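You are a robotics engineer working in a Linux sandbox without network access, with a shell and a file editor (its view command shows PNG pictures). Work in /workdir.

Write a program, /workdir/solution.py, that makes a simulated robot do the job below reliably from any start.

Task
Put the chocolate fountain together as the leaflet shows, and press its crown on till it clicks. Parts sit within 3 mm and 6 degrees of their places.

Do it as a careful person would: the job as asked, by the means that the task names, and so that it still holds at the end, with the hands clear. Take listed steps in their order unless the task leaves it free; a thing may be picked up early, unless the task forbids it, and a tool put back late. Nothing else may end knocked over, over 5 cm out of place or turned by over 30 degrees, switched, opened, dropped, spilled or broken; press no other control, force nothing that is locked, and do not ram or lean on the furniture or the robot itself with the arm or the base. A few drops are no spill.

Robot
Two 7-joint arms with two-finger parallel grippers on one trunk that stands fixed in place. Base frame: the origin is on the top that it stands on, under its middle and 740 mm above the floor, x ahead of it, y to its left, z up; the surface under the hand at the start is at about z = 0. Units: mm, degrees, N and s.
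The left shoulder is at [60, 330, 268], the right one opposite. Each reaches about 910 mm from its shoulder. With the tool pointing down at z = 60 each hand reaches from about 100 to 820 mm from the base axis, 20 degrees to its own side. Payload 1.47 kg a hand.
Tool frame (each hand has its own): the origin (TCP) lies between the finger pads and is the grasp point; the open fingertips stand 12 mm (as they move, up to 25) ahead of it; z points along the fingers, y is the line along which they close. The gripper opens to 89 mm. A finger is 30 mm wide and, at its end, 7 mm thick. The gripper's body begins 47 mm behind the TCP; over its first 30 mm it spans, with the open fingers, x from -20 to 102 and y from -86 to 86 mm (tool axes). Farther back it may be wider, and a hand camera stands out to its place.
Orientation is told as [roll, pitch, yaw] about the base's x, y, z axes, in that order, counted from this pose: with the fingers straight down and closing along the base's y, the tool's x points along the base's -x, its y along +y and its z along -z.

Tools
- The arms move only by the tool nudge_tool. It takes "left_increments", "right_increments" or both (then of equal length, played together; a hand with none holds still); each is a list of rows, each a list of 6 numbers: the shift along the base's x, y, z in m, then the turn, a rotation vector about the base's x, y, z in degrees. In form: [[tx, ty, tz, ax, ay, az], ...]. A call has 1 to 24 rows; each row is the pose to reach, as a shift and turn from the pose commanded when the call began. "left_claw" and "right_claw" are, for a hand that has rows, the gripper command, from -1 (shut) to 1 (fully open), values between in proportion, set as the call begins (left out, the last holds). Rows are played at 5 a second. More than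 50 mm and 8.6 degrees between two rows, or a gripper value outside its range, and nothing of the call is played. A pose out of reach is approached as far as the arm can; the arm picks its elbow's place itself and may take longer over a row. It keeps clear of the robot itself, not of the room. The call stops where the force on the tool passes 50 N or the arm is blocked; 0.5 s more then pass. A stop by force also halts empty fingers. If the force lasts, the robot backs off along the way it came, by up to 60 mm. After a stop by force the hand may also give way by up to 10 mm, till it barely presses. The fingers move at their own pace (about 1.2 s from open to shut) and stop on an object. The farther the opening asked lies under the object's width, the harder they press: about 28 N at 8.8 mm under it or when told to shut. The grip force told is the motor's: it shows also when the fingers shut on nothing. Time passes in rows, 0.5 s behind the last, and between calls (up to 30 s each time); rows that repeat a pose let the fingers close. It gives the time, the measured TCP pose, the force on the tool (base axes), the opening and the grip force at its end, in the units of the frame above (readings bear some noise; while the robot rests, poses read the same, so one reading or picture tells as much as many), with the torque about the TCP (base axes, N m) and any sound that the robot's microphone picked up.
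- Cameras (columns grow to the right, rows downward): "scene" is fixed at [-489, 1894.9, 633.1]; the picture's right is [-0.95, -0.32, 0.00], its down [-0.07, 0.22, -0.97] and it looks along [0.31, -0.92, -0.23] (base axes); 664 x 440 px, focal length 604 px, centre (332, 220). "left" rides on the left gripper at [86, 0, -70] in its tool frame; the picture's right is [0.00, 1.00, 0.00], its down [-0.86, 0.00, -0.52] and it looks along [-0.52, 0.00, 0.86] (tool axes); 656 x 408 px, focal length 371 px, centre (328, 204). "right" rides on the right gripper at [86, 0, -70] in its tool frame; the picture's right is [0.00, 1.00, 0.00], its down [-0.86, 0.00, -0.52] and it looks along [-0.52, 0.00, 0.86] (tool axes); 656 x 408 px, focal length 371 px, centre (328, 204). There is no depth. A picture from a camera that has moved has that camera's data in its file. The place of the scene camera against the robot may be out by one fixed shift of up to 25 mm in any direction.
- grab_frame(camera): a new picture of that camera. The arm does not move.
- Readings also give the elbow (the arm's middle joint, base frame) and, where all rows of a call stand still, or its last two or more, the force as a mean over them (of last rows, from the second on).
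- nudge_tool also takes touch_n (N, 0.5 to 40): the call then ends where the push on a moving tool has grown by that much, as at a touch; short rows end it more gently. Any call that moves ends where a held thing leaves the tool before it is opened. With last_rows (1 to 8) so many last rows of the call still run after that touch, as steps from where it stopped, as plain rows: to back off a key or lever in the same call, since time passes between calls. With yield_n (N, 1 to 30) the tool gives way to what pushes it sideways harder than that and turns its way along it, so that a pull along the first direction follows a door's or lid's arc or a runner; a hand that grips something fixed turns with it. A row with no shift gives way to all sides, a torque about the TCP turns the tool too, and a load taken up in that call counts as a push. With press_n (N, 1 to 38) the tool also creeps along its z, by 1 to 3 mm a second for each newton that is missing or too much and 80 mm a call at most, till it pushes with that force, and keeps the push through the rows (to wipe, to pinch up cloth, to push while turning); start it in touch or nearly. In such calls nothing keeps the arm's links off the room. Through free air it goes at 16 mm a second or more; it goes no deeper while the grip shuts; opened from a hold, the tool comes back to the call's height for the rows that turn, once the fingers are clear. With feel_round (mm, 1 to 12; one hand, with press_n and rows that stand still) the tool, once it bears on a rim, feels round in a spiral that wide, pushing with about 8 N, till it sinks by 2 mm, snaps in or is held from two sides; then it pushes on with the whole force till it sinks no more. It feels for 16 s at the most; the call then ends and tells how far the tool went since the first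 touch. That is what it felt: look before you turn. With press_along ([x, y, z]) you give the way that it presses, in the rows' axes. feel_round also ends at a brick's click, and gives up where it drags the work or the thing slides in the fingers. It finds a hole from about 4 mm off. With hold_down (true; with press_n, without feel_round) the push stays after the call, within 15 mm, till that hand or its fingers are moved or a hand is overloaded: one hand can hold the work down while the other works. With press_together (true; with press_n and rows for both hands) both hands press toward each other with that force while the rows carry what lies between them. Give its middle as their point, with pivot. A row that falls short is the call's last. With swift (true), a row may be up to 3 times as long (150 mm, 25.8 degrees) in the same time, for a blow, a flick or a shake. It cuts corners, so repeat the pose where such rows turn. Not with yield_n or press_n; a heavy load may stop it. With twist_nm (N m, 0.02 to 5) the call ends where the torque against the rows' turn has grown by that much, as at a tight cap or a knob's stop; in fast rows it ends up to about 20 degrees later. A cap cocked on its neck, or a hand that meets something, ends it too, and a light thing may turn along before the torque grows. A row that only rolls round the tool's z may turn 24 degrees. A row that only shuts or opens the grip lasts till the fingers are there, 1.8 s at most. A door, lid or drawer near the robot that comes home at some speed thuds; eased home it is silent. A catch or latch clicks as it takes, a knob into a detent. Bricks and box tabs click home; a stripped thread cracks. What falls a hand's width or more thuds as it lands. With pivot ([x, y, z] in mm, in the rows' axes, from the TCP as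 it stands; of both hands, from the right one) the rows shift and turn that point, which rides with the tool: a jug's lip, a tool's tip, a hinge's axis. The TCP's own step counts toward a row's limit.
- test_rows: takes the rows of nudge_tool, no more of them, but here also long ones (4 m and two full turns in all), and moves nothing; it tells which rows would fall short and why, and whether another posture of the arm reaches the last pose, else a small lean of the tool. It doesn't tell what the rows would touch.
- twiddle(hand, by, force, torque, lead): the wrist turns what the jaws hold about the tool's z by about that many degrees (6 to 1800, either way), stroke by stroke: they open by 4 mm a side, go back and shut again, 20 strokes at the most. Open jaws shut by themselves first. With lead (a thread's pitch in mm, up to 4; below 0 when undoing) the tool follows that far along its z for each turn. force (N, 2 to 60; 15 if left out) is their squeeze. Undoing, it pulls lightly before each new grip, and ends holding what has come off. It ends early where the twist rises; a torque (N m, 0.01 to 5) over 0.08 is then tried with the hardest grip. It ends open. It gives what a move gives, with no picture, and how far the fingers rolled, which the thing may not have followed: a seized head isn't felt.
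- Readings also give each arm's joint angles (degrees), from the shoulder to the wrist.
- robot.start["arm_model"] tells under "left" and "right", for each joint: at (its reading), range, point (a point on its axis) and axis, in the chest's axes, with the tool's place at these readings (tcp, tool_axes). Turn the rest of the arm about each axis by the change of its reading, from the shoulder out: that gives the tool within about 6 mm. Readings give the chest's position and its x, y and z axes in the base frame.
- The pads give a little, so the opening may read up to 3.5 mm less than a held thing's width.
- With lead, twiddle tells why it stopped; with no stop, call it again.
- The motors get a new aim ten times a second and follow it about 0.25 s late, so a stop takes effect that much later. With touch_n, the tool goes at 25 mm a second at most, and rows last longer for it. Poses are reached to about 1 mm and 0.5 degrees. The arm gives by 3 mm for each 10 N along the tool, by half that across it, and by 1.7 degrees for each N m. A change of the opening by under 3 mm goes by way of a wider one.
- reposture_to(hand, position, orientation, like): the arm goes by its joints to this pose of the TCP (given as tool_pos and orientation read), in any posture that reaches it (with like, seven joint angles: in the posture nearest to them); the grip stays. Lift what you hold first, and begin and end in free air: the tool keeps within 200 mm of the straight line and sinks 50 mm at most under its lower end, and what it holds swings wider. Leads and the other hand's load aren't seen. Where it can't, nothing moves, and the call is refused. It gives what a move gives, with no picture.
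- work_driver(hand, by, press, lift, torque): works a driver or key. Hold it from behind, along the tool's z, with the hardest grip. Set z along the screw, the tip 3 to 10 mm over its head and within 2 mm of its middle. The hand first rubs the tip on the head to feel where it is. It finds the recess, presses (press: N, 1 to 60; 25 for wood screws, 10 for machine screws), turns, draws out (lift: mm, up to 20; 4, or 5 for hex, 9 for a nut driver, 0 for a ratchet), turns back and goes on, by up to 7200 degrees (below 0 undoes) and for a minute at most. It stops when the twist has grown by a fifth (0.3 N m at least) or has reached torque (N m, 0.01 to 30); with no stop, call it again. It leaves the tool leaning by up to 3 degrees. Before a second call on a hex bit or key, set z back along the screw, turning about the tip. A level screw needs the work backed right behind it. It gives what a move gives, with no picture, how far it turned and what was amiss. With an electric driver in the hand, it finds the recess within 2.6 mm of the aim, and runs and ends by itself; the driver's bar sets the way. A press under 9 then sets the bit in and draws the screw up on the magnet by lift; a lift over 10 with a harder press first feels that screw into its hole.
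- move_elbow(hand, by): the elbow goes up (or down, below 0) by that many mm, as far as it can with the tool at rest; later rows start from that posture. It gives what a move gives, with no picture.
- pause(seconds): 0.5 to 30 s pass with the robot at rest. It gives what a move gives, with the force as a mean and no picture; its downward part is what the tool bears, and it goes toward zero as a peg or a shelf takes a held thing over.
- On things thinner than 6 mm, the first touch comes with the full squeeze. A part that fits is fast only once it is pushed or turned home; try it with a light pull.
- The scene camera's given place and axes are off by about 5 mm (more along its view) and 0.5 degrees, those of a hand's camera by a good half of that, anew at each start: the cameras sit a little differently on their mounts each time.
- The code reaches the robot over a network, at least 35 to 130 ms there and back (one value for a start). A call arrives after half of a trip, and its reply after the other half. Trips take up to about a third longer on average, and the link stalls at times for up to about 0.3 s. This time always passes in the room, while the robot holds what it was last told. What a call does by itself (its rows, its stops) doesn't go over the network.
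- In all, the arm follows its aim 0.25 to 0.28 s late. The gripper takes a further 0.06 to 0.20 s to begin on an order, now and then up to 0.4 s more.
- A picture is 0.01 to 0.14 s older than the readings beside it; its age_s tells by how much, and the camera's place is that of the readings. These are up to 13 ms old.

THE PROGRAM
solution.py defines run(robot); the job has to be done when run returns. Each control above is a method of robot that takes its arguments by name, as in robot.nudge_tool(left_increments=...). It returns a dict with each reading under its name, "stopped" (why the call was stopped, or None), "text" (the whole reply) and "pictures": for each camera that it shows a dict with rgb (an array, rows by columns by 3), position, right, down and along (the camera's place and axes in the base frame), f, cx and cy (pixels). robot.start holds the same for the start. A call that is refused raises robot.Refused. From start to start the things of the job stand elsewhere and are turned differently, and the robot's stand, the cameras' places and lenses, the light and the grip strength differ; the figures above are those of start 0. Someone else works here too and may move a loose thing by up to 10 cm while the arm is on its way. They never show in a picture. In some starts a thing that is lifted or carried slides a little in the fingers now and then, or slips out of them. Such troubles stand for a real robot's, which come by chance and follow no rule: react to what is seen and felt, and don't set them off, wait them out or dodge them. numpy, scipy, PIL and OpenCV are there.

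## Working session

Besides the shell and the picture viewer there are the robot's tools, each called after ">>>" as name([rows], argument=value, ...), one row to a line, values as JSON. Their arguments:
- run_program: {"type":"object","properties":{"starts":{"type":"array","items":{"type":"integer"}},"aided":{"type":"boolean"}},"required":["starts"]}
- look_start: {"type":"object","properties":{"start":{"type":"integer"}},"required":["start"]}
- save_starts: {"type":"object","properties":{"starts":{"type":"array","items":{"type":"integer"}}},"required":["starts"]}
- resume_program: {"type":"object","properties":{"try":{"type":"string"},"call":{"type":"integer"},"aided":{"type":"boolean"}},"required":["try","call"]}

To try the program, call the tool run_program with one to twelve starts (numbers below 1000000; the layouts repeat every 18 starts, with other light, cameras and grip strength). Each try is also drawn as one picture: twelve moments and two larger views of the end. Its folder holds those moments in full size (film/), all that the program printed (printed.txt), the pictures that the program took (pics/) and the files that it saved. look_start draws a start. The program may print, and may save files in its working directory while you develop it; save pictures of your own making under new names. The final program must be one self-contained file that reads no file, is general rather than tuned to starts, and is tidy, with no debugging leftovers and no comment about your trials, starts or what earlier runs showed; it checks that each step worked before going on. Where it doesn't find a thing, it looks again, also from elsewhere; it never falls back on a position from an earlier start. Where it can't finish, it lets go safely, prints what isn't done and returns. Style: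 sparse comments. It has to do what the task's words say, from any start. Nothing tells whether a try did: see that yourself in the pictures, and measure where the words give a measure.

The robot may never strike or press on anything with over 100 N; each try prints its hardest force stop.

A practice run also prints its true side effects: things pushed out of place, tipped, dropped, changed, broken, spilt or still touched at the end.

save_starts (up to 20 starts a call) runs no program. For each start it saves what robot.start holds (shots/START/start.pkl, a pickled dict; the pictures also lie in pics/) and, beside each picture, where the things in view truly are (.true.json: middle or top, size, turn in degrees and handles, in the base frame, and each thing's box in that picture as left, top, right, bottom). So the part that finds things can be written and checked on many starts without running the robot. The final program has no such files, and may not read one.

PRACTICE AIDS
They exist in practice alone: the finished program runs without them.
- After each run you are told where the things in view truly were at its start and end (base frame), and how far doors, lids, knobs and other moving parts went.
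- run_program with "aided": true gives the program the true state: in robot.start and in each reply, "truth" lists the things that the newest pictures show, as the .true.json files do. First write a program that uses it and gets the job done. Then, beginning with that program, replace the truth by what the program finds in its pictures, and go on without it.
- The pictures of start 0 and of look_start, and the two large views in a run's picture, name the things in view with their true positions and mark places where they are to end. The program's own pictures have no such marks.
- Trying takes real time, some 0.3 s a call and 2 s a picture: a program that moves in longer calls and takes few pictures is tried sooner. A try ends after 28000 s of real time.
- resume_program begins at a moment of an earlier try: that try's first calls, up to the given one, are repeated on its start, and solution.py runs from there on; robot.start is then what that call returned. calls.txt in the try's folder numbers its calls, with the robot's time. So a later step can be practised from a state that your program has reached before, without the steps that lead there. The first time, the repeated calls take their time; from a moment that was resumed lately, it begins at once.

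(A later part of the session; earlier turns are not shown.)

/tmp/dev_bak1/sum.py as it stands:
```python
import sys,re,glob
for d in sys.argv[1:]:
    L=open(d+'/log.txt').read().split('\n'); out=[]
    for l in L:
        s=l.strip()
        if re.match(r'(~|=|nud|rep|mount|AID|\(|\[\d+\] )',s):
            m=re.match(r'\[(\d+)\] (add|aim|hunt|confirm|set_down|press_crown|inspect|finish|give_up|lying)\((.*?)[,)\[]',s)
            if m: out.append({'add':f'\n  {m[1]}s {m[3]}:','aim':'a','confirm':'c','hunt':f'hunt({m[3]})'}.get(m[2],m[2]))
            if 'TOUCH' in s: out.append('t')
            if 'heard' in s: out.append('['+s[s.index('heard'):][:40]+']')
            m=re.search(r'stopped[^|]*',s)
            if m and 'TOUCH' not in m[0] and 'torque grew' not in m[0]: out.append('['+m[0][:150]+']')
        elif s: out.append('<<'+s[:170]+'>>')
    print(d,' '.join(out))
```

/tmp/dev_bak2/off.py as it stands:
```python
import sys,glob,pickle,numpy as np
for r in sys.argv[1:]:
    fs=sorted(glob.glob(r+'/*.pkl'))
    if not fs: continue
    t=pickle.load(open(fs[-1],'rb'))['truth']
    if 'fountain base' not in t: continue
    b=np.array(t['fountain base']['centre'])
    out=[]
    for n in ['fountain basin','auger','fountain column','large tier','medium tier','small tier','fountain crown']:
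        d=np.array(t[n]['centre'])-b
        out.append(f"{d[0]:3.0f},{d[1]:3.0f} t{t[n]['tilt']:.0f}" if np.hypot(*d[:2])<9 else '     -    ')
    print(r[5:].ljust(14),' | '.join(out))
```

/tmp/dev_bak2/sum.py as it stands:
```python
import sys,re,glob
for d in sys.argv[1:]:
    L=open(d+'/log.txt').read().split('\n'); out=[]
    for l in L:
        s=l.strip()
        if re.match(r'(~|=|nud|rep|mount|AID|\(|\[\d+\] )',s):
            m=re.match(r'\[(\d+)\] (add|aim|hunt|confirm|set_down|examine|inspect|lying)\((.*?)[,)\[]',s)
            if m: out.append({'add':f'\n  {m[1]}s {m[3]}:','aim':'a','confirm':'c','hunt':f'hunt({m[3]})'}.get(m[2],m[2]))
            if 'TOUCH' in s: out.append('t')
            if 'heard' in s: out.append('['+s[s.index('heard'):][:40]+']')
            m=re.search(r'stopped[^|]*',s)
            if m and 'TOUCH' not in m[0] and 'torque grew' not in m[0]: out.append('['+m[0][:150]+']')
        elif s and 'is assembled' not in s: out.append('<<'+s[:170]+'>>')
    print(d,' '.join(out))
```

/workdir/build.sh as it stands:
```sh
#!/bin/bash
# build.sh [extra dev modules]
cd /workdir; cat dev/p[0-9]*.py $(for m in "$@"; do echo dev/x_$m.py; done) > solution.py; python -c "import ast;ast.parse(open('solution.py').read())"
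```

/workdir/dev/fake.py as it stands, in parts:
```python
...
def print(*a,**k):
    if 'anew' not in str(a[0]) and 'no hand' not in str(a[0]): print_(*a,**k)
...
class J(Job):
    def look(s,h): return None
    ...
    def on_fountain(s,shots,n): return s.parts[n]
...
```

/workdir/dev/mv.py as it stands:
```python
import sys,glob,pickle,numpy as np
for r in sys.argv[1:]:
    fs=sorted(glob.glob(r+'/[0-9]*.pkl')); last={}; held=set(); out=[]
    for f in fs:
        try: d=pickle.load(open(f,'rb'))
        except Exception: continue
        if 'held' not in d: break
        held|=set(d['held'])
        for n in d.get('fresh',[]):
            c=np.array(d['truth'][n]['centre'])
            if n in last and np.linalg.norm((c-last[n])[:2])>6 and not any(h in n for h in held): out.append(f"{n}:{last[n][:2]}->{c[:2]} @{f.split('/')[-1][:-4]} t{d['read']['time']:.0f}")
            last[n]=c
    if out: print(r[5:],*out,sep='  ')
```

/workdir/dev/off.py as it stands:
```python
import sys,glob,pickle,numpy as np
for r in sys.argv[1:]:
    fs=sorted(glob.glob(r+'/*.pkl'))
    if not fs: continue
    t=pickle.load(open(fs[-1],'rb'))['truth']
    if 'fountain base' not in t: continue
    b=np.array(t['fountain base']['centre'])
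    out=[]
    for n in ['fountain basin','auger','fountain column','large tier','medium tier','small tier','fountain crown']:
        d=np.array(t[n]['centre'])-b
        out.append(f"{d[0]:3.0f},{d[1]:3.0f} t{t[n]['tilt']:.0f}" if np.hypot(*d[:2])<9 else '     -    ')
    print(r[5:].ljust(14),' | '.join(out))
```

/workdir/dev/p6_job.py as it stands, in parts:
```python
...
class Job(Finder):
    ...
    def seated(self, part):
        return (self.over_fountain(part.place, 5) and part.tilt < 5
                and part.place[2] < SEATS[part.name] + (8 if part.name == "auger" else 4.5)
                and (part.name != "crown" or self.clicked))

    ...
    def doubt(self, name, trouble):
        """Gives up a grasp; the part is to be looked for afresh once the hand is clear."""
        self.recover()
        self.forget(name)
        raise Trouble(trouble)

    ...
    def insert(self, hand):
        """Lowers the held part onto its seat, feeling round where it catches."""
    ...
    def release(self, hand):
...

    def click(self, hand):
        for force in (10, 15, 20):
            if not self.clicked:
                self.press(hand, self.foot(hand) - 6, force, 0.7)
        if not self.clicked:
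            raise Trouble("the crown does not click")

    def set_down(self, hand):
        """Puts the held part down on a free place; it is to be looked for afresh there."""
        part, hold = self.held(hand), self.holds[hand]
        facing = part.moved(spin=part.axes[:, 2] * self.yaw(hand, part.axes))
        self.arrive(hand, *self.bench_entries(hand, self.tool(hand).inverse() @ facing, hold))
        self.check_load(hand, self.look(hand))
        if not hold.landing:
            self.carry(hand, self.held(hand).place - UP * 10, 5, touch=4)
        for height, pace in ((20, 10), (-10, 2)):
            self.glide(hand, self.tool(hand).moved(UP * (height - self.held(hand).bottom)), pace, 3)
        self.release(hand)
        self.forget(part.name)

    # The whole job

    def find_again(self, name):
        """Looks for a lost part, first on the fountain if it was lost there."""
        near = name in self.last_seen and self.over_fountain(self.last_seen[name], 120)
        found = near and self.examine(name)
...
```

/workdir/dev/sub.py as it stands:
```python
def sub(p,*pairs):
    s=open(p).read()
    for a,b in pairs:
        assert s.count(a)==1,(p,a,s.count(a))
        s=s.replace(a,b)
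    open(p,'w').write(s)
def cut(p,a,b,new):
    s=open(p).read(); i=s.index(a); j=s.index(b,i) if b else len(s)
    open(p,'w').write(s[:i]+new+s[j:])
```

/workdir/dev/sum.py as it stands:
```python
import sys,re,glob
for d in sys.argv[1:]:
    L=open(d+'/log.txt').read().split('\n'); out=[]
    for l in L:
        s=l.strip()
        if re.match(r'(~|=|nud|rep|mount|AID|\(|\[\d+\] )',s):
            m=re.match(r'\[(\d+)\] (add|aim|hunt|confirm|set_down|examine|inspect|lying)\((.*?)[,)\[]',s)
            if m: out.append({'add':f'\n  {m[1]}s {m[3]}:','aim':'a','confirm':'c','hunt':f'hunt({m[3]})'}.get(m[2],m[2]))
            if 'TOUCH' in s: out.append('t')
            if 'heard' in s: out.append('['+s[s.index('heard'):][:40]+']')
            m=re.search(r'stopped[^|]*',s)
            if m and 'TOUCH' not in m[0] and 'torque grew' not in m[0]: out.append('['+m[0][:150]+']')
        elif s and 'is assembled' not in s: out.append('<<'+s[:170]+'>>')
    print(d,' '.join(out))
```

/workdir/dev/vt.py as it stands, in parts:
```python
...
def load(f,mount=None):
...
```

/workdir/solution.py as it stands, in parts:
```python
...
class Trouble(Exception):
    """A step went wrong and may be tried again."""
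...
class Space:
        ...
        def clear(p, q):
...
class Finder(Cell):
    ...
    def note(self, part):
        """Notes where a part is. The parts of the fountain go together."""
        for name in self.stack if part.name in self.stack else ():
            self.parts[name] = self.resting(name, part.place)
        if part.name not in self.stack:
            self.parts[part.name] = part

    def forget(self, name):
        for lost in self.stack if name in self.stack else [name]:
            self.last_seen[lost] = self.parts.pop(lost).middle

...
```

>>> run_program(starts=[127,115,132,133,134,135,136,137,138,139], aided=true)

```text
start 127: the program ran to its end; ended at 352 s after 214 calls; force stops 0; side effects: none; picture: runs/025_start127/film.png
truly, at the start (base frame, mm): fountain base middle [311.0, 64.0, 45.0], turned 15.0 degrees; fountain basin middle [355.0, 315.0, 23.0], turned 88.0 degrees; auger middle [221.0, 240.0, 81.0], turned 88.0 degrees; fountain column middle [232.0, 498.0, 73.0], turned -15.0 degrees; large tier middle [403.0, -170.0, 23.0], turned 90.0 degrees; medium tier middle [277.0, -267.0, 23.0], turned 90.0 degrees; small tier middle [265.0, -145.0, 23.0], turned 90.0 degrees; fountain crown middle [409.0, -405.0, 14.0], turned 65.0 degrees; basin tray middle [315.0, 312.0, 12.0], turned -92.0 degrees; tier tray middle [345.0, -215.0, 6.0], turned -90.0 degrees; fountain leaflet middle [603.0, 85.0, 133.0], turned -92.0 degrees
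truly, at the end (base frame, mm): fountain base middle [311.0, 64.0, 45.0], turned 15.0 degrees; fountain basin middle [310.0, 64.0, 75.0], turned 73.0 degrees; auger middle [310.0, 64.0, 147.0], turned 108.0 degrees; fountain column middle [310.0, 64.0, 133.0], turned -150.0 degrees; large tier middle [310.0, 64.0, 109.0], turned 119.0 degrees; medium tier middle [310.0, 64.0, 141.0], turned -165.0 degrees; small tier middle [310.0, 63.0, 171.0], turned 120.0 degrees; fountain crown middle [310.0, 64.0, 210.0], turned 110.0 degrees; basin tray middle [315.0, 312.0, 12.0], turned -92.0 degrees; green t-shirt middle [612.0, 467.0, 32.0]; tier tray middle [345.0, -215.0, 6.0], turned -90.0 degrees; fountain leaflet middle [603.0, 85.0, 133.0], turned -92.0 degrees
The fountain is assembled and its crown has clicked.

start 115: the program ran to its end; ended at 416 s after 235 calls; force stops 0; side effects: none; picture: runs/025_start115/film.png
truly, at the start (base frame, mm): fountain base middle [145.0, -170.0, 45.0], turned 58.0 degrees; fountain basin middle [356.0, 92.0, 23.0], turned 87.0 degrees; auger middle [220.0, 18.0, 81.0], turned 87.0 degrees; fountain column middle [219.0, 117.0, 77.0], turned -79.0 degrees; large tier middle [379.0, -169.0, 19.0], turned 48.0 degrees; medium tier middle [275.0, -509.0, 23.0], turned 90.0 degrees; small tier middle [262.0, -387.0, 23.0], turned 90.0 degrees; fountain crown middle [385.0, -558.0, 18.0], turned 33.0 degrees; fountain leaflet middle [600.0, -150.0, 133.0], turned -91.0 degrees; basin tray middle [315.0, 89.0, 12.0], turned -93.0 degrees; tier tray middle [343.0, -457.0, 6.0], turned -90.0 degrees; green t-shirt middle [611.0, 217.0, 32.0]; orange t-shirt middle [618.0, -603.0, 36.0]
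truly, at the end (base frame, mm): fountain base middle [145.0, -170.0, 45.0], turned 58.0 degrees; fountain basin middle [144.0, -171.0, 75.0], turned 58.0 degrees; auger middle [145.0, -171.0, 147.0], turned 148.0 degrees; fountain column middle [144.0, -171.0, 133.0], turned -49.0 degrees; large tier middle [144.0, -170.0, 109.0], turned 123.0 degrees; medium tier middle [144.0, -171.0, 141.0], turned 168.0 degrees; small tier middle [143.0, -171.0, 171.0], turned -179.0 degrees; fountain crown middle [144.0, -171.0, 210.0], turned 50.0 degrees; fountain leaflet middle [600.0, -150.0, 133.0], turned -91.0 degrees; basin tray middle [315.0, 89.0, 12.0], turned -93.0 degrees
Trying again: the small tier slipped out of the fingers.
The fountain is assembled and its crown has clicked.

start 132: the program ran to its end; ended at 517 s after 261 calls; force stops 0; side effects: none; picture: runs/025_start132/film.png
truly, at the start (base frame, mm): fountain base middle [359.0, -32.0, 45.0], turned 28.0 degrees; fountain basin middle [369.0, 200.0, 23.0], turned -85.0 degrees; auger middle [231.0, 153.0, 81.0], turned 93.0 degrees; fountain column middle [206.0, 301.0, 77.0], turned 70.0 degrees; large tier middle [403.0, -270.0, 23.0], turned 90.0 degrees; medium tier middle [277.0, -367.0, 23.0], turned 90.0 degrees; small tier middle [136.0, -112.0, 19.0], turned -95.0 degrees; fountain crown middle [425.0, -393.0, 18.0], turned 90.0 degrees; fountain leaflet middle [600.0, -18.0, 133.0], turned -89.0 degrees; basin tray middle [320.0, 232.0, 12.0], turned -87.0 degrees; tier tray middle [345.0, -315.0, 6.0], turned -90.0 degrees; orange t-shirt middle [618.0, -453.0, 36.0]; green t-shirt middle [611.0, 367.0, 32.0]
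truly, at the end (base frame, mm): fountain base middle [359.0, -32.0, 45.0], turned 28.0 degrees; fountain basin middle [359.0, -31.0, 75.0], turned -116.0 degrees; fountain column middle [359.0, -31.0, 133.0], turned 85.0 degrees; large tier middle [359.0, -31.0, 109.0], turned 108.0 degrees; medium tier middle [359.0, -31.0, 141.0], turned -165.0 degrees; small tier middle [359.0, -31.0, 171.0], turned -129.0 degrees; fountain crown middle [359.0, -31.0, 210.0], turned 120.0 degrees; tier tray middle [345.0, -315.0, 6.0], turned -90.0 degrees; orange t-shirt middle [618.0, -453.0, 36.0]; fountain leaflet middle [600.0, -18.0, 133.0], turned -89.0 degrees; basin tray middle [319.0, 232.0, 12.0], turned -87.0 degrees
Trying again: the column slipped out of the fingers.
Trying again: the small tier slipped out of the fingers.
The fountain is assembled and its crown has clicked.

start 133: the program ran to its end; ended at 373 s after 213 calls; force stops 0; side effects: none; picture: runs/025_start133/film.png
truly, at the start (base frame, mm): fountain base middle [145.0, -170.0, 45.0], turned 58.0 degrees; fountain basin middle [356.0, 92.0, 23.0], turned 87.0 degrees; auger middle [220.0, 18.0, 81.0], turned 87.0 degrees; fountain column middle [219.0, 117.0, 77.0], turned -79.0 degrees; large tier middle [379.0, -169.0, 19.0], turned 48.0 degrees; medium tier middle [275.0, -509.0, 23.0], turned 90.0 degrees; small tier middle [262.0, -387.0, 23.0], turned 90.0 degrees; fountain crown middle [385.0, -558.0, 18.0], turned 33.0 degrees; fountain leaflet middle [600.0, -150.0, 133.0], turned -91.0 degrees; basin tray middle [315.0, 89.0, 12.0], turned -93.0 degrees; tier tray middle [343.0, -457.0, 6.0], turned -90.0 degrees; green t-shirt middle [611.0, 217.0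, 32.0]; orange t-shirt middle [618.0, -603.0, 36.0]
truly, at the end (base frame, mm): fountain base middle [145.0, -170.0, 45.0], turned 58.0 degrees; fountain basin middle [145.0, -170.0, 75.0], turned 59.0 degrees; auger middle [145.0, -170.0, 147.0], turned 148.0 degrees; fountain column middle [146.0, -171.0, 133.0], turned -49.0 degrees; large tier middle [146.0, -171.0, 109.0], turned 123.0 degrees; medium tier middle [145.0, -171.0, 141.0], turned 166.0 degrees; small tier middle [146.0, -171.0, 171.0], turned 148.0 degrees; fountain crown middle [146.0, -171.0, 210.0], turned 38.0 degrees; fountain leaflet middle [600.0, -150.0, 133.0], turned -91.0 degrees; basin tray middle [315.0, 89.0, 12.0], turned -93.0 degrees
The fountain is assembled and its crown has clicked.

start 134: the program ran to its end; ended at 359 s after 213 calls; force stops 0; side effects: none; picture: runs/025_start134/film.png
truly, at the start (base frame, mm): fountain base middle [349.0, 80.0, 45.0], turned -16.0 degrees; fountain basin middle [371.0, 405.0, 23.0], turned 92.0 degrees; auger middle [241.0, 321.0, 81.0], turned 92.0 degrees; fountain column middle [311.0, 224.0, 73.0], turned 117.0 degrees; large tier middle [403.0, -120.0, 23.0], turned 90.0 degrees; medium tier middle [277.0, -217.0, 23.0], turned 90.0 degrees; small tier middle [102.0, 63.0, 19.0], turned -93.0 degrees; fountain crown middle [63.0, -143.0, 14.0], turned -65.0 degrees; tier tray middle [345.0, -165.0, 6.0], turned -90.0 degrees; fountain leaflet middle [613.0, 99.0, 133.0], turned -92.0 degrees; basin tray middle [331.0, 398.0, 12.0], turned -88.0 degrees; orange t-shirt middle [618.0, -303.0, 36.0]; green t-shirt middle [612.0, 517.0, 32.0]
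truly, at the end (base frame, mm): fountain base middle [349.0, 80.0, 45.0], turned -16.0 degrees; fountain basin middle [349.0, 79.0, 75.0], turned 62.0 degrees; auger middle [349.0, 79.0, 147.0], turned -15.0 degrees; fountain column middle [349.0, 79.0, 133.0], turned 131.0 degrees; large tier middle [349.0, 79.0, 109.0], turned 105.0 degrees; medium tier middle [350.0, 80.0, 141.0], turned 180.0 degrees; small tier middle [350.0, 79.0, 171.0], turned -154.0 degrees; fountain crown middle [349.0, 79.0, 210.0], turned 9.0 degrees; tier tray middle [345.0, -165.0, 6.0], turned -90.0 degrees; fountain leaflet middle [613.0, 99.0, 133.0], turned -92.0 degrees
Trying again: the right hand fell short.
The fountain is assembled and its crown has clicked.

start 135: the program ran to its end; ended at 365 s after 213 calls; force stops 0; side effects: none; picture: runs/025_start135/film.png
truly, at the start (base frame, mm): fountain base middle [193.0, 138.0, 45.0], turned 170.0 degrees; fountain basin middle [365.0, 465.0, 23.0], turned -171.0 degrees; auger middle [235.0, 319.0, 81.0], turned 96.0 degrees; fountain column middle [422.0, 205.0, 73.0], turned 59.0 degrees; large tier middle [377.0, 61.0, 19.0], turned -159.0 degrees; medium tier middle [277.0, -217.0, 23.0], turned 90.0 degrees; small tier middle [366.0, -342.0, 19.0], turned 45.0 degrees; fountain crown middle [164.0, -29.0, 14.0], turned -91.0 degrees; tier tray middle [345.0, -165.0, 6.0], turned -90.0 degrees; fountain leaflet middle [610.0, 160.0, 133.0], turned -87.0 degrees; basin tray middle [318.0, 403.0, 12.0], turned -84.0 degrees; orange t-shirt middle [618.0, -303.0, 36.0]; green t-shirt middle [611.0, 517.0, 32.0]
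truly, at the end (base frame, mm): fountain base middle [193.0, 138.0, 45.0], turned 170.0 degrees; fountain basin middle [193.0, 138.0, 75.0], turned 9.0 degrees; auger middle [193.0, 138.0, 147.0], turned 82.0 degrees; fountain column middle [193.0, 139.0, 133.0], turned 59.0 degrees; large tier middle [193.0, 139.0, 109.0], turned -129.0 degrees; medium tier middle [193.0, 138.0, 141.0], turned 180.0 degrees; small tier middle [193.0, 138.0, 171.0], turned 120.0 degrees; fountain crown middle [193.0, 139.0, 210.0], turned -91.0 degrees; fountain leaflet middle [610.0, 160.0, 133.0], turned -87.0 degrees
truly, parts that move: second window sash turns from 0 (shut) to 80 (open) degrees: 0 at the start, 0 to 0 on the way, 0 at the end
The fountain is assembled and its crown has clicked.

start 136: the program ran to its end; ended at 376 s after 230 calls; force stops 0; side effects: none; picture: runs/025_start136/film.png
truly, at the start (base frame, mm): fountain base middle [258.0, 43.0, 45.0], turned -79.0 degrees; fountain basin middle [356.0, 349.0, 23.0], turned 88.0 degrees; fountain column middle [265.0, 172.0, 73.0], turned -89.0 degrees; large tier middle [366.0, -166.0, 23.0], turned 90.0 degrees; medium tier middle [224.0, -264.0, 23.0], turned 66.0 degrees; small tier middle [218.0, -128.0, 23.0], turned -166.0 degrees; fountain crown middle [475.0, -414.0, 14.0], turned 44.0 degrees; tier tray middle [308.0, -211.0, 6.0], turned -90.0 degrees; fountain leaflet middle [597.0, 38.0, 133.0], turned -86.0 degrees; basin tray middle [316.0, 346.0, 12.0], turned -92.0 degrees; orange t-shirt middle [618.0, -353.0, 36.0]
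truly, at the end (base frame, mm): fountain base middle [196.0, 47.0, 45.0], turned -79.0 degrees; fountain basin middle [196.0, 46.0, 75.0], turned 43.0 degrees; auger middle [196.0, 46.0, 147.0], turned 103.0 degrees; fountain column middle [196.0, 46.0, 133.0], turned -89.0 degrees; large tier middle [196.0, 46.0, 109.0], turned 149.0 degrees; medium tier middle [195.0, 47.0, 141.0], turned 156.0 degrees; small tier middle [195.0, 46.0, 171.0], turned 179.0 degrees; fountain crown middle [196.0, 46.0, 210.0], turned 44.0 degrees; tier tray middle [308.0, -211.0, 6.0], turned -90.0 degrees; fountain leaflet middle [597.0, 38.0, 133.0], turned -86.0 degrees; basin tray middle [316.0, 346.0, 12.0], turned -92.0 degrees
Trying again: the fountain has moved.
The fountain is assembled and its crown has clicked.

start 137: the program ran to its end; ended at 381 s after 219 calls; force stops 0; side effects: none; picture: runs/025_start137/film.png
truly, at the start (base frame, mm): fountain base middle [170.0, -6.0, 45.0], turned 139.0 degrees; fountain basin middle [321.0, 276.0, 23.0], turned 95.0 degrees; auger middle [196.0, 186.0, 81.0], turned 95.0 degrees; fountain column middle [204.0, 447.0, 73.0], turned 7.0 degrees; large tier middle [353.0, -220.0, 23.0], turned 90.0 degrees; medium tier middle [227.0, -317.0, 23.0], turned 90.0 degrees; small tier middle [215.0, -195.0, 23.0], turned 90.0 degrees; fountain crown middle [92.0, -190.0, 14.0], turned -75.0 degrees; orange t-shirt middle [568.0, -403.0, 36.0]; fountain leaflet middle [560.0, 27.0, 133.0], turned -90.0 degrees; tier tray middle [295.0, -265.0, 6.0], turned -90.0 degrees; basin tray middle [282.0, 268.0, 12.0], turned -85.0 degrees
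truly, at the end (base frame, mm): fountain base middle [170.0, -6.0, 45.0], turned 139.0 degrees; fountain basin middle [170.0, -6.0, 75.0], turned -26.0 degrees; auger middle [170.0, -5.0, 147.0], turned 51.0 degrees; fountain column middle [170.0, -6.0, 133.0], turned -53.0 degrees; large tier middle [169.0, -5.0, 109.0], turned 105.0 degrees; medium tier middle [170.0, -6.0, 141.0], turned -150.0 degrees; small tier middle [169.0, -5.0, 171.0], turned 135.0 degrees; fountain crown middle [170.0, -6.0, 210.0], turned -105.0 degrees; tier tray middle [295.0, -265.0, 6.0], turned -90.0 degrees; orange t-shirt middle [568.0, -403.0, 36.0]; fountain leaflet middle [560.0, 27.0, 133.0], turned -90.0 degrees; basin tray middle [282.0, 268.0, 12.0], turned -85.0 degrees
The fountain is assembled and its crown has clicked.

start 138: the program ran to its end; ended at 548 s after 277 calls; force stops 0; side effects: none; picture: runs/025_start138/film.png
truly, at the start (base frame, mm): fountain base middle [178.0, 132.0, 45.0], turned 70.0 degrees; fountain basin middle [317.0, 360.0, 23.0], turned -89.0 degrees; auger middle [196.0, 298.0, 81.0], turned 93.0 degrees; fountain column middle [173.0, 394.0, 77.0], turned -59.0 degrees; large tier middle [353.0, -120.0, 23.0], turned 90.0 degrees; medium tier middle [227.0, -217.0, 23.0], turned 90.0 degrees; small tier middle [215.0, -95.0, 23.0], turned 90.0 degrees; fountain crown middle [333.0, 97.0, 14.0], turned 2.0 degrees; fountain leaflet middle [561.0, 103.0, 133.0], turned -92.0 degrees; basin tray middle [285.0, 377.0, 12.0], turned -87.0 degrees; tier tray middle [295.0, -165.0, 6.0], turned -90.0 degrees; orange t-shirt middle [568.0, -303.0, 36.0]; green t-shirt middle [562.0, 517.0, 32.0]
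truly, at the end (base frame, mm): fountain base middle [178.0, 132.0, 45.0], turned 70.0 degrees; fountain basin middle [178.0, 132.0, 75.0], turned -179.0 degrees; auger middle [178.0, 132.0, 147.0], turned 162.0 degrees; fountain column middle [178.0, 133.0, 133.0], turned -107.0 degrees; large tier middle [178.0, 133.0, 109.0], turned 168.0 degrees; medium tier middle [178.0, 133.0, 141.0], turned -165.0 degrees; small tier middle [178.0, 133.0, 171.0], turned 45.0 degrees; fountain crown middle [178.0, 133.0, 210.0], turned -139.0 degrees; tier tray middle [295.0, -165.0, 6.0], turned -90.0 degrees; orange t-shirt middle [568.0, -303.0, 36.0]
Trying again: the crown slipped out of the fingers.
Trying again: the crown had to be put down anew.
The fountain is assembled and its crown has clicked.

start 139: the program ran to its end; ended at 400 s after 234 calls; force stops 0; side effects: none; picture: runs/025_start139/film.png
truly, at the start (base frame, mm): fountain base middle [145.0, 22.0, 45.0], turned 4.0 degrees; fountain basin middle [385.0, 290.0, 23.0], turned 90.0 degrees; auger middle [253.0, 210.0, 81.0], turned 90.0 degrees; fountain column middle [165.0, 288.0, 73.0], turned -1.0 degrees; large tier middle [403.0, -220.0, 23.0], turned 90.0 degrees; medium tier middle [316.0, 37.0, 19.0], turned -175.0 degrees; small tier middle [101.0, -203.0, 19.0], turned -81.0 degrees; fountain crown middle [451.0, -348.0, 18.0], turned 57.0 degrees; orange t-shirt middle [618.0, -403.0, 36.0]; fountain leaflet middle [611.0, 6.0, 133.0], turned -92.0 degrees; basin tray middle [345.0, 285.0, 12.0], turned -90.0 degrees; tier tray middle [345.0, -265.0, 6.0], turned -90.0 degrees
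truly, at the end (base frame, mm): fountain base middle [145.0, 22.0, 45.0], turned 4.0 degrees; fountain basin middle [145.0, 21.0, 75.0], turned -90.0 degrees; auger middle [145.0, 21.0, 147.0], turned 96.0 degrees; fountain column middle [144.0, 21.0, 133.0], turned 14.0 degrees; large tier middle [144.0, 20.0, 109.0], turned 16.0 degrees; medium tier middle [144.0, 20.0, 141.0], turned 125.0 degrees; small tier middle [145.0, 21.0, 171.0], turned -126.0 degrees; tier tray middle [345.0, -265.0, 6.0], turned -90.0 degrees; basin tray middle [345.0, 285.0, 12.0], turned -90.0 degrees
truly, parts that move: second window sash turns from 0 (shut) to 80 (open) degrees: 0 at the start, 0 to 0 on the way, 0 at the end
The fountain is assembled and its crown has clicked.
```

```bash
cd /workdir; python dev/off.py runs/025*; python dev/mv.py runs/025*; for r in 132 139; do python - <<E
import pickle,glob
d=pickle.load(open(sorted(glob.glob('runs/025_start$r/[0-9]*.pkl'))[-1],'rb'))
print($r,{k:d['truth'][k]['centre'] for k in ('auger','fountain crown')},'auger' in d['fresh'],'fountain crown' in d['fresh'])
E
done; grep -h look_on runs/025*/log.txt | awk '{print $(NF-11),$(NF-10),$(NF-9),$(NF-8),$0}' | sed 's/.*share/share/' | cut -c1-50 | paste - - -; grep -B8 -A12 "fell short" runs/025_start134/log.txt | cut -c1-200; for r in runs/025*; do python dev/sum.py $r | grep -c "t t t t"; done | tr '\n' ' '
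```

```text
025_start115    -1, -1 t0 |   0, -1 t0 |  -1, -1 t0 |  -1,  0 t0 |  -1, -1 t0 |  -2, -1 t0 |  -1, -1 t0
025_start127    -1,  0 t0 |  -1,  0 t0 |  -1,  0 t0 |  -1,  0 t0 |  -1,  0 t0 |  -1, -1 t0 |  -1,  0 t0
025_start132     0,  1 t0 |   0,  1 t0 |   0,  1 t0 |   0,  1 t0 |   0,  1 t0 |   0,  1 t0 |   0,  1 t0
025_start133     0,  0 t0 |   0,  0 t0 |   1, -1 t0 |   1, -1 t0 |   0, -1 t0 |   1, -1 t0 |   1, -1 t0
025_start134     0, -1 t0 |   0, -1 t0 |   0, -1 t0 |   0, -1 t0 |   1,  0 t0 |   1, -1 t0 |   0, -1 t0
025_start135     0,  0 t0 |   0,  0 t0 |   0,  1 t0 |   0,  1 t0 |   0,  0 t0 |   0,  0 t0 |   0,  1 t0
025_start136     0, -1 t0 |   0, -1 t0 |   0, -1 t0 |   0, -1 t0 |  -1,  0 t0 |  -1, -1 t0 |   0, -1 t0
025_start137     0,  0 t0 |   0,  1 t0 |   0,  0 t0 |  -1,  1 t0 |   0,  0 t0 |  -1,  1 t0 |   0,  0 t0
025_start138     0,  0 t0 |   0,  0 t0 |   0,  1 t0 |   0,  1 t0 |   0,  1 t0 |   0,  1 t0 |   0,  1 t0
025_start139     0, -1 t0 |   0, -1 t0 |  -1, -1 t0 |  -1, -2 t0 |  -1, -2 t0 |   0, -1 t0 |  -1, -1 t0
025_start136  fountain base:[258.  43.]->[196.  47.] @011_watch t60
132 {'auger': [359.0, -31.0, 147.0], 'fountain crown': [359.0, -31.0, 210.0]} True True
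139 {'auger': [145.0, 21.0, 147.0], 'fountain crown': [144.0, 21.0, 210.0]} True True
share 0.57 n 187 err [ 1.4 -0.   0. ] tilt 0 yaw 5	share 0.53 n 99 err [ 1.7 -0.2  0. ] tilt 0 yaw 58	share 0.66 n 186 err [ 0.1 -1.4  0. ] tilt 0 yaw 1
share 0.64 n 91 err [-0.1 -0.5  0. ] tilt 0 yaw 15	share 0.60 n 186 err [1.  0.3 0. ] tilt 0 yaw 28.0	share 0.56 n 88 err [0.1 0.5 0. ] tilt 0 yaw 28.0
share 0.59 n 185 err [0.7 0.7 0. ] tilt 0 yaw 58.0	share 0.61 n 76 err [-5.8 -1.2  0. ] tilt 0 yaw 58	share 0.55 n 184 err [-0.3 -1.2  0. ] tilt 0 yaw -
share 0.65 n 87 err [-0.2 -0.9  0. ] tilt 0 yaw -1	share 0.53 n 186 err [ 0.2 -0.9  0. ] tilt 0 yaw 1	share 0.53 n 93 err [ 0.  -0.5  0. ] tilt 0 yaw 17
share 0.59 n 186 err [ 1.4 -2.3  0. ] tilt 0 yaw -	share 0.54 n 92 err [ 0.6 -1.4  0. ] tilt 0 yaw -7	share 0.56 n 186 err [ 1.  -0.6  0. ] tilt 0 yaw 1
share 0.57 n 85 err [ 0.2 -0.7  0. ] tilt 0 yaw 13	share 0.66 n 186 err [-0.  -0.4  0. ] tilt 0 yaw 7	share 0.63 n 83 err [ 0.  -0.2  0. ] tilt 0 yaw 70
share 0.74 n 131 err [ 2.  -1.3 -0.5] tilt 0 yaw -	share 0.69 n 105 err [ 0.6 -0.2 -0.5] tilt 0 yaw -	share 0.62 n 185 err [ 1.  -0.3  0. ] tilt 0 yaw 4
share 0.57 n 96 err [ 0.9 -0.8  0. ] tilt 0 yaw 4.	share 0.77 n 147 err [ 1.4 -1.7 -0.5] tilt 0 yaw -	
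      nud r [348.3, 82.2, 228.3] [-0.1, 1.3, 112.4] F [-0.2, -0.1, -0.2] gap 10.0  foot [349.9  78.8  76.6] Tz -0.02 stopped in row 3 (right hand): the torque grew by the amount asked 
      nud r [348.0, 82.3, 228.3] [-0.1, 1.3, 104.6] F [-0.8, 0.6, 0.1] gap 10.0  foot [349.1  78.7  76.6] Tz -0.02  
    nud r [348.0, 82.8, 228.5] [-0.2, 1.2, 104.6] F [0.3, -0.2, 1.3] gap 10.0  foot [349.3  79.6  76.8]  stopped in row 4 (right hand): TOUCH 
    nud r [348.3, 83.5, 228.5] [-0.1, 1.3, 104.6] F [-1.0, -0.6, 0.2] gap 10.0  foot [349.4  79.9  76.8]  stopped in row 5 (right hand): TOUCH 
    nud r [348.7, 84.1, 228.6] [0.0, 1.3, 104.6] F [-1.6, -1.8, 10.6] gap 10.0  foot [349.5  80.5  76.9]   
  [144] release(right)
    nud r [348.5, 84.0, 228.5] [-0.1, 1.3, 104.6] F [0.2, 0.3, 0.8] gap 35.7     
    nud r [347.7, 83.1, 275.8] [-0.1, 1.3, 104.6] F [-0.3, -0.4, -0.6] gap 35.7     
>> Trying again: the right hand fell short.
[149] recover()
  [151] back_off(left)
  [151] back_off(right)
[151] add(auger)
[151] add(column)
  [151] take(column)
    [151] reach_for(column)
      [151] park(right,.)
        rep r [359.7, -200.3, 419.3] [0.0, 14.9, 89.9] F [-0.3, -0.7, -0.6] gap 35.7 [13, -22, 15, 106, -8, 102, 116]    
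      rep l [311.8, 224.2, 217.9] [0.3, 0.1, -0.3] F [0.1, 0.2, -0.3] gap 52.5 [58, -46, -29, 152, -22, 72, -137]    
      nud l [311.6, 224.4, 217.7] [0.1, 0.1, -0.2] F [-0.2, 0.5, 0.2] gap 60.3     
    [159] watch(left,column)
0 0 0 0 0 0 0 0 0 0 
```

View /workdir/runs/025_start139/film.png

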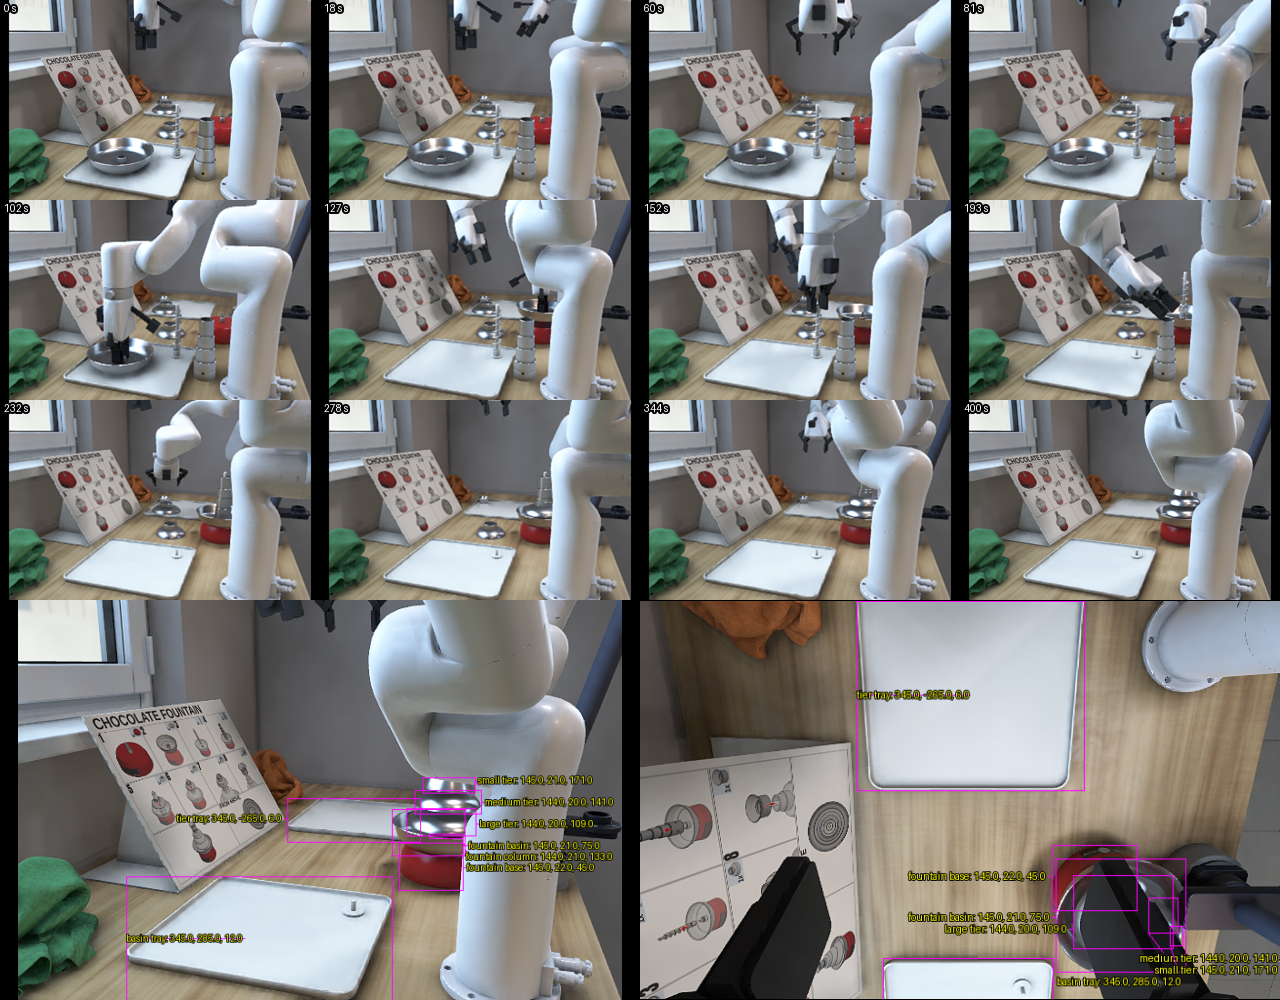

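```bash
cd /workdir; python - <<'E'
import sys; sys.path.insert(0,'dev')
from sub import *
sub('dev/p6_job.py',
("""            self.release(hand)
            seen = self.on_fountain([self.look(hand)], name)
            if not (seen and self.seated(seen)):
                self.forget(name)
                self.measured = False
                raise Trouble(f"the {name} is not seen on its seat")
            self.note(seen)
""","""            self.leave_seated(hand)
"""),
("""    def click(self, hand):""","""    def leave_seated(self, hand):
        \"\"\"Lets go of a part on the fountain, and sees that it sits.\"\"\"
        name, seen = self.loads[hand].name, None
        with contextlib.suppress(Trouble):
            self.release(hand)
            seen = self.on_fountain([self.look(hand)], name)
        if not (seen and self.seated(seen)):
            self.measured = False
            self.doubt(name, f"the {name} is not seen on its seat")
        self.note(seen)

    def click(self, hand):"""),
('''"""Gives up a grasp; the part is to be looked for afresh once the hand is clear."""''',
 '''"""Gives up an attempt; the part is to be looked for afresh once the hands are clear."""'''))
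E
./build.sh; wc solution.py; grep -n "pickle\|open(\|truth\|log(" solution.py; OMP_NUM_THREADS=1 python dev/fake.py "[0,9]" 0; cp solution.py /workdir/dev/final_candidate1.py
```

```text
 1767 10290 84978 solution.py
566:        self.tone = cv2.GaussianBlur(np.log(self.rgb.astype("f4") + 25), None, 0.7)
0 0 ok 10s moves 36 auge:l0@128.5 colu:l-55@133 crow:r-44@27.5
  !! limit right [  71.1    3.5    3.1  113.6   -0.2   62.9 -175.7]
9 0 ok 13s moves 37 5.8 auge:r0@128.5 colu:l0@115 crow:l-44@27.5
```

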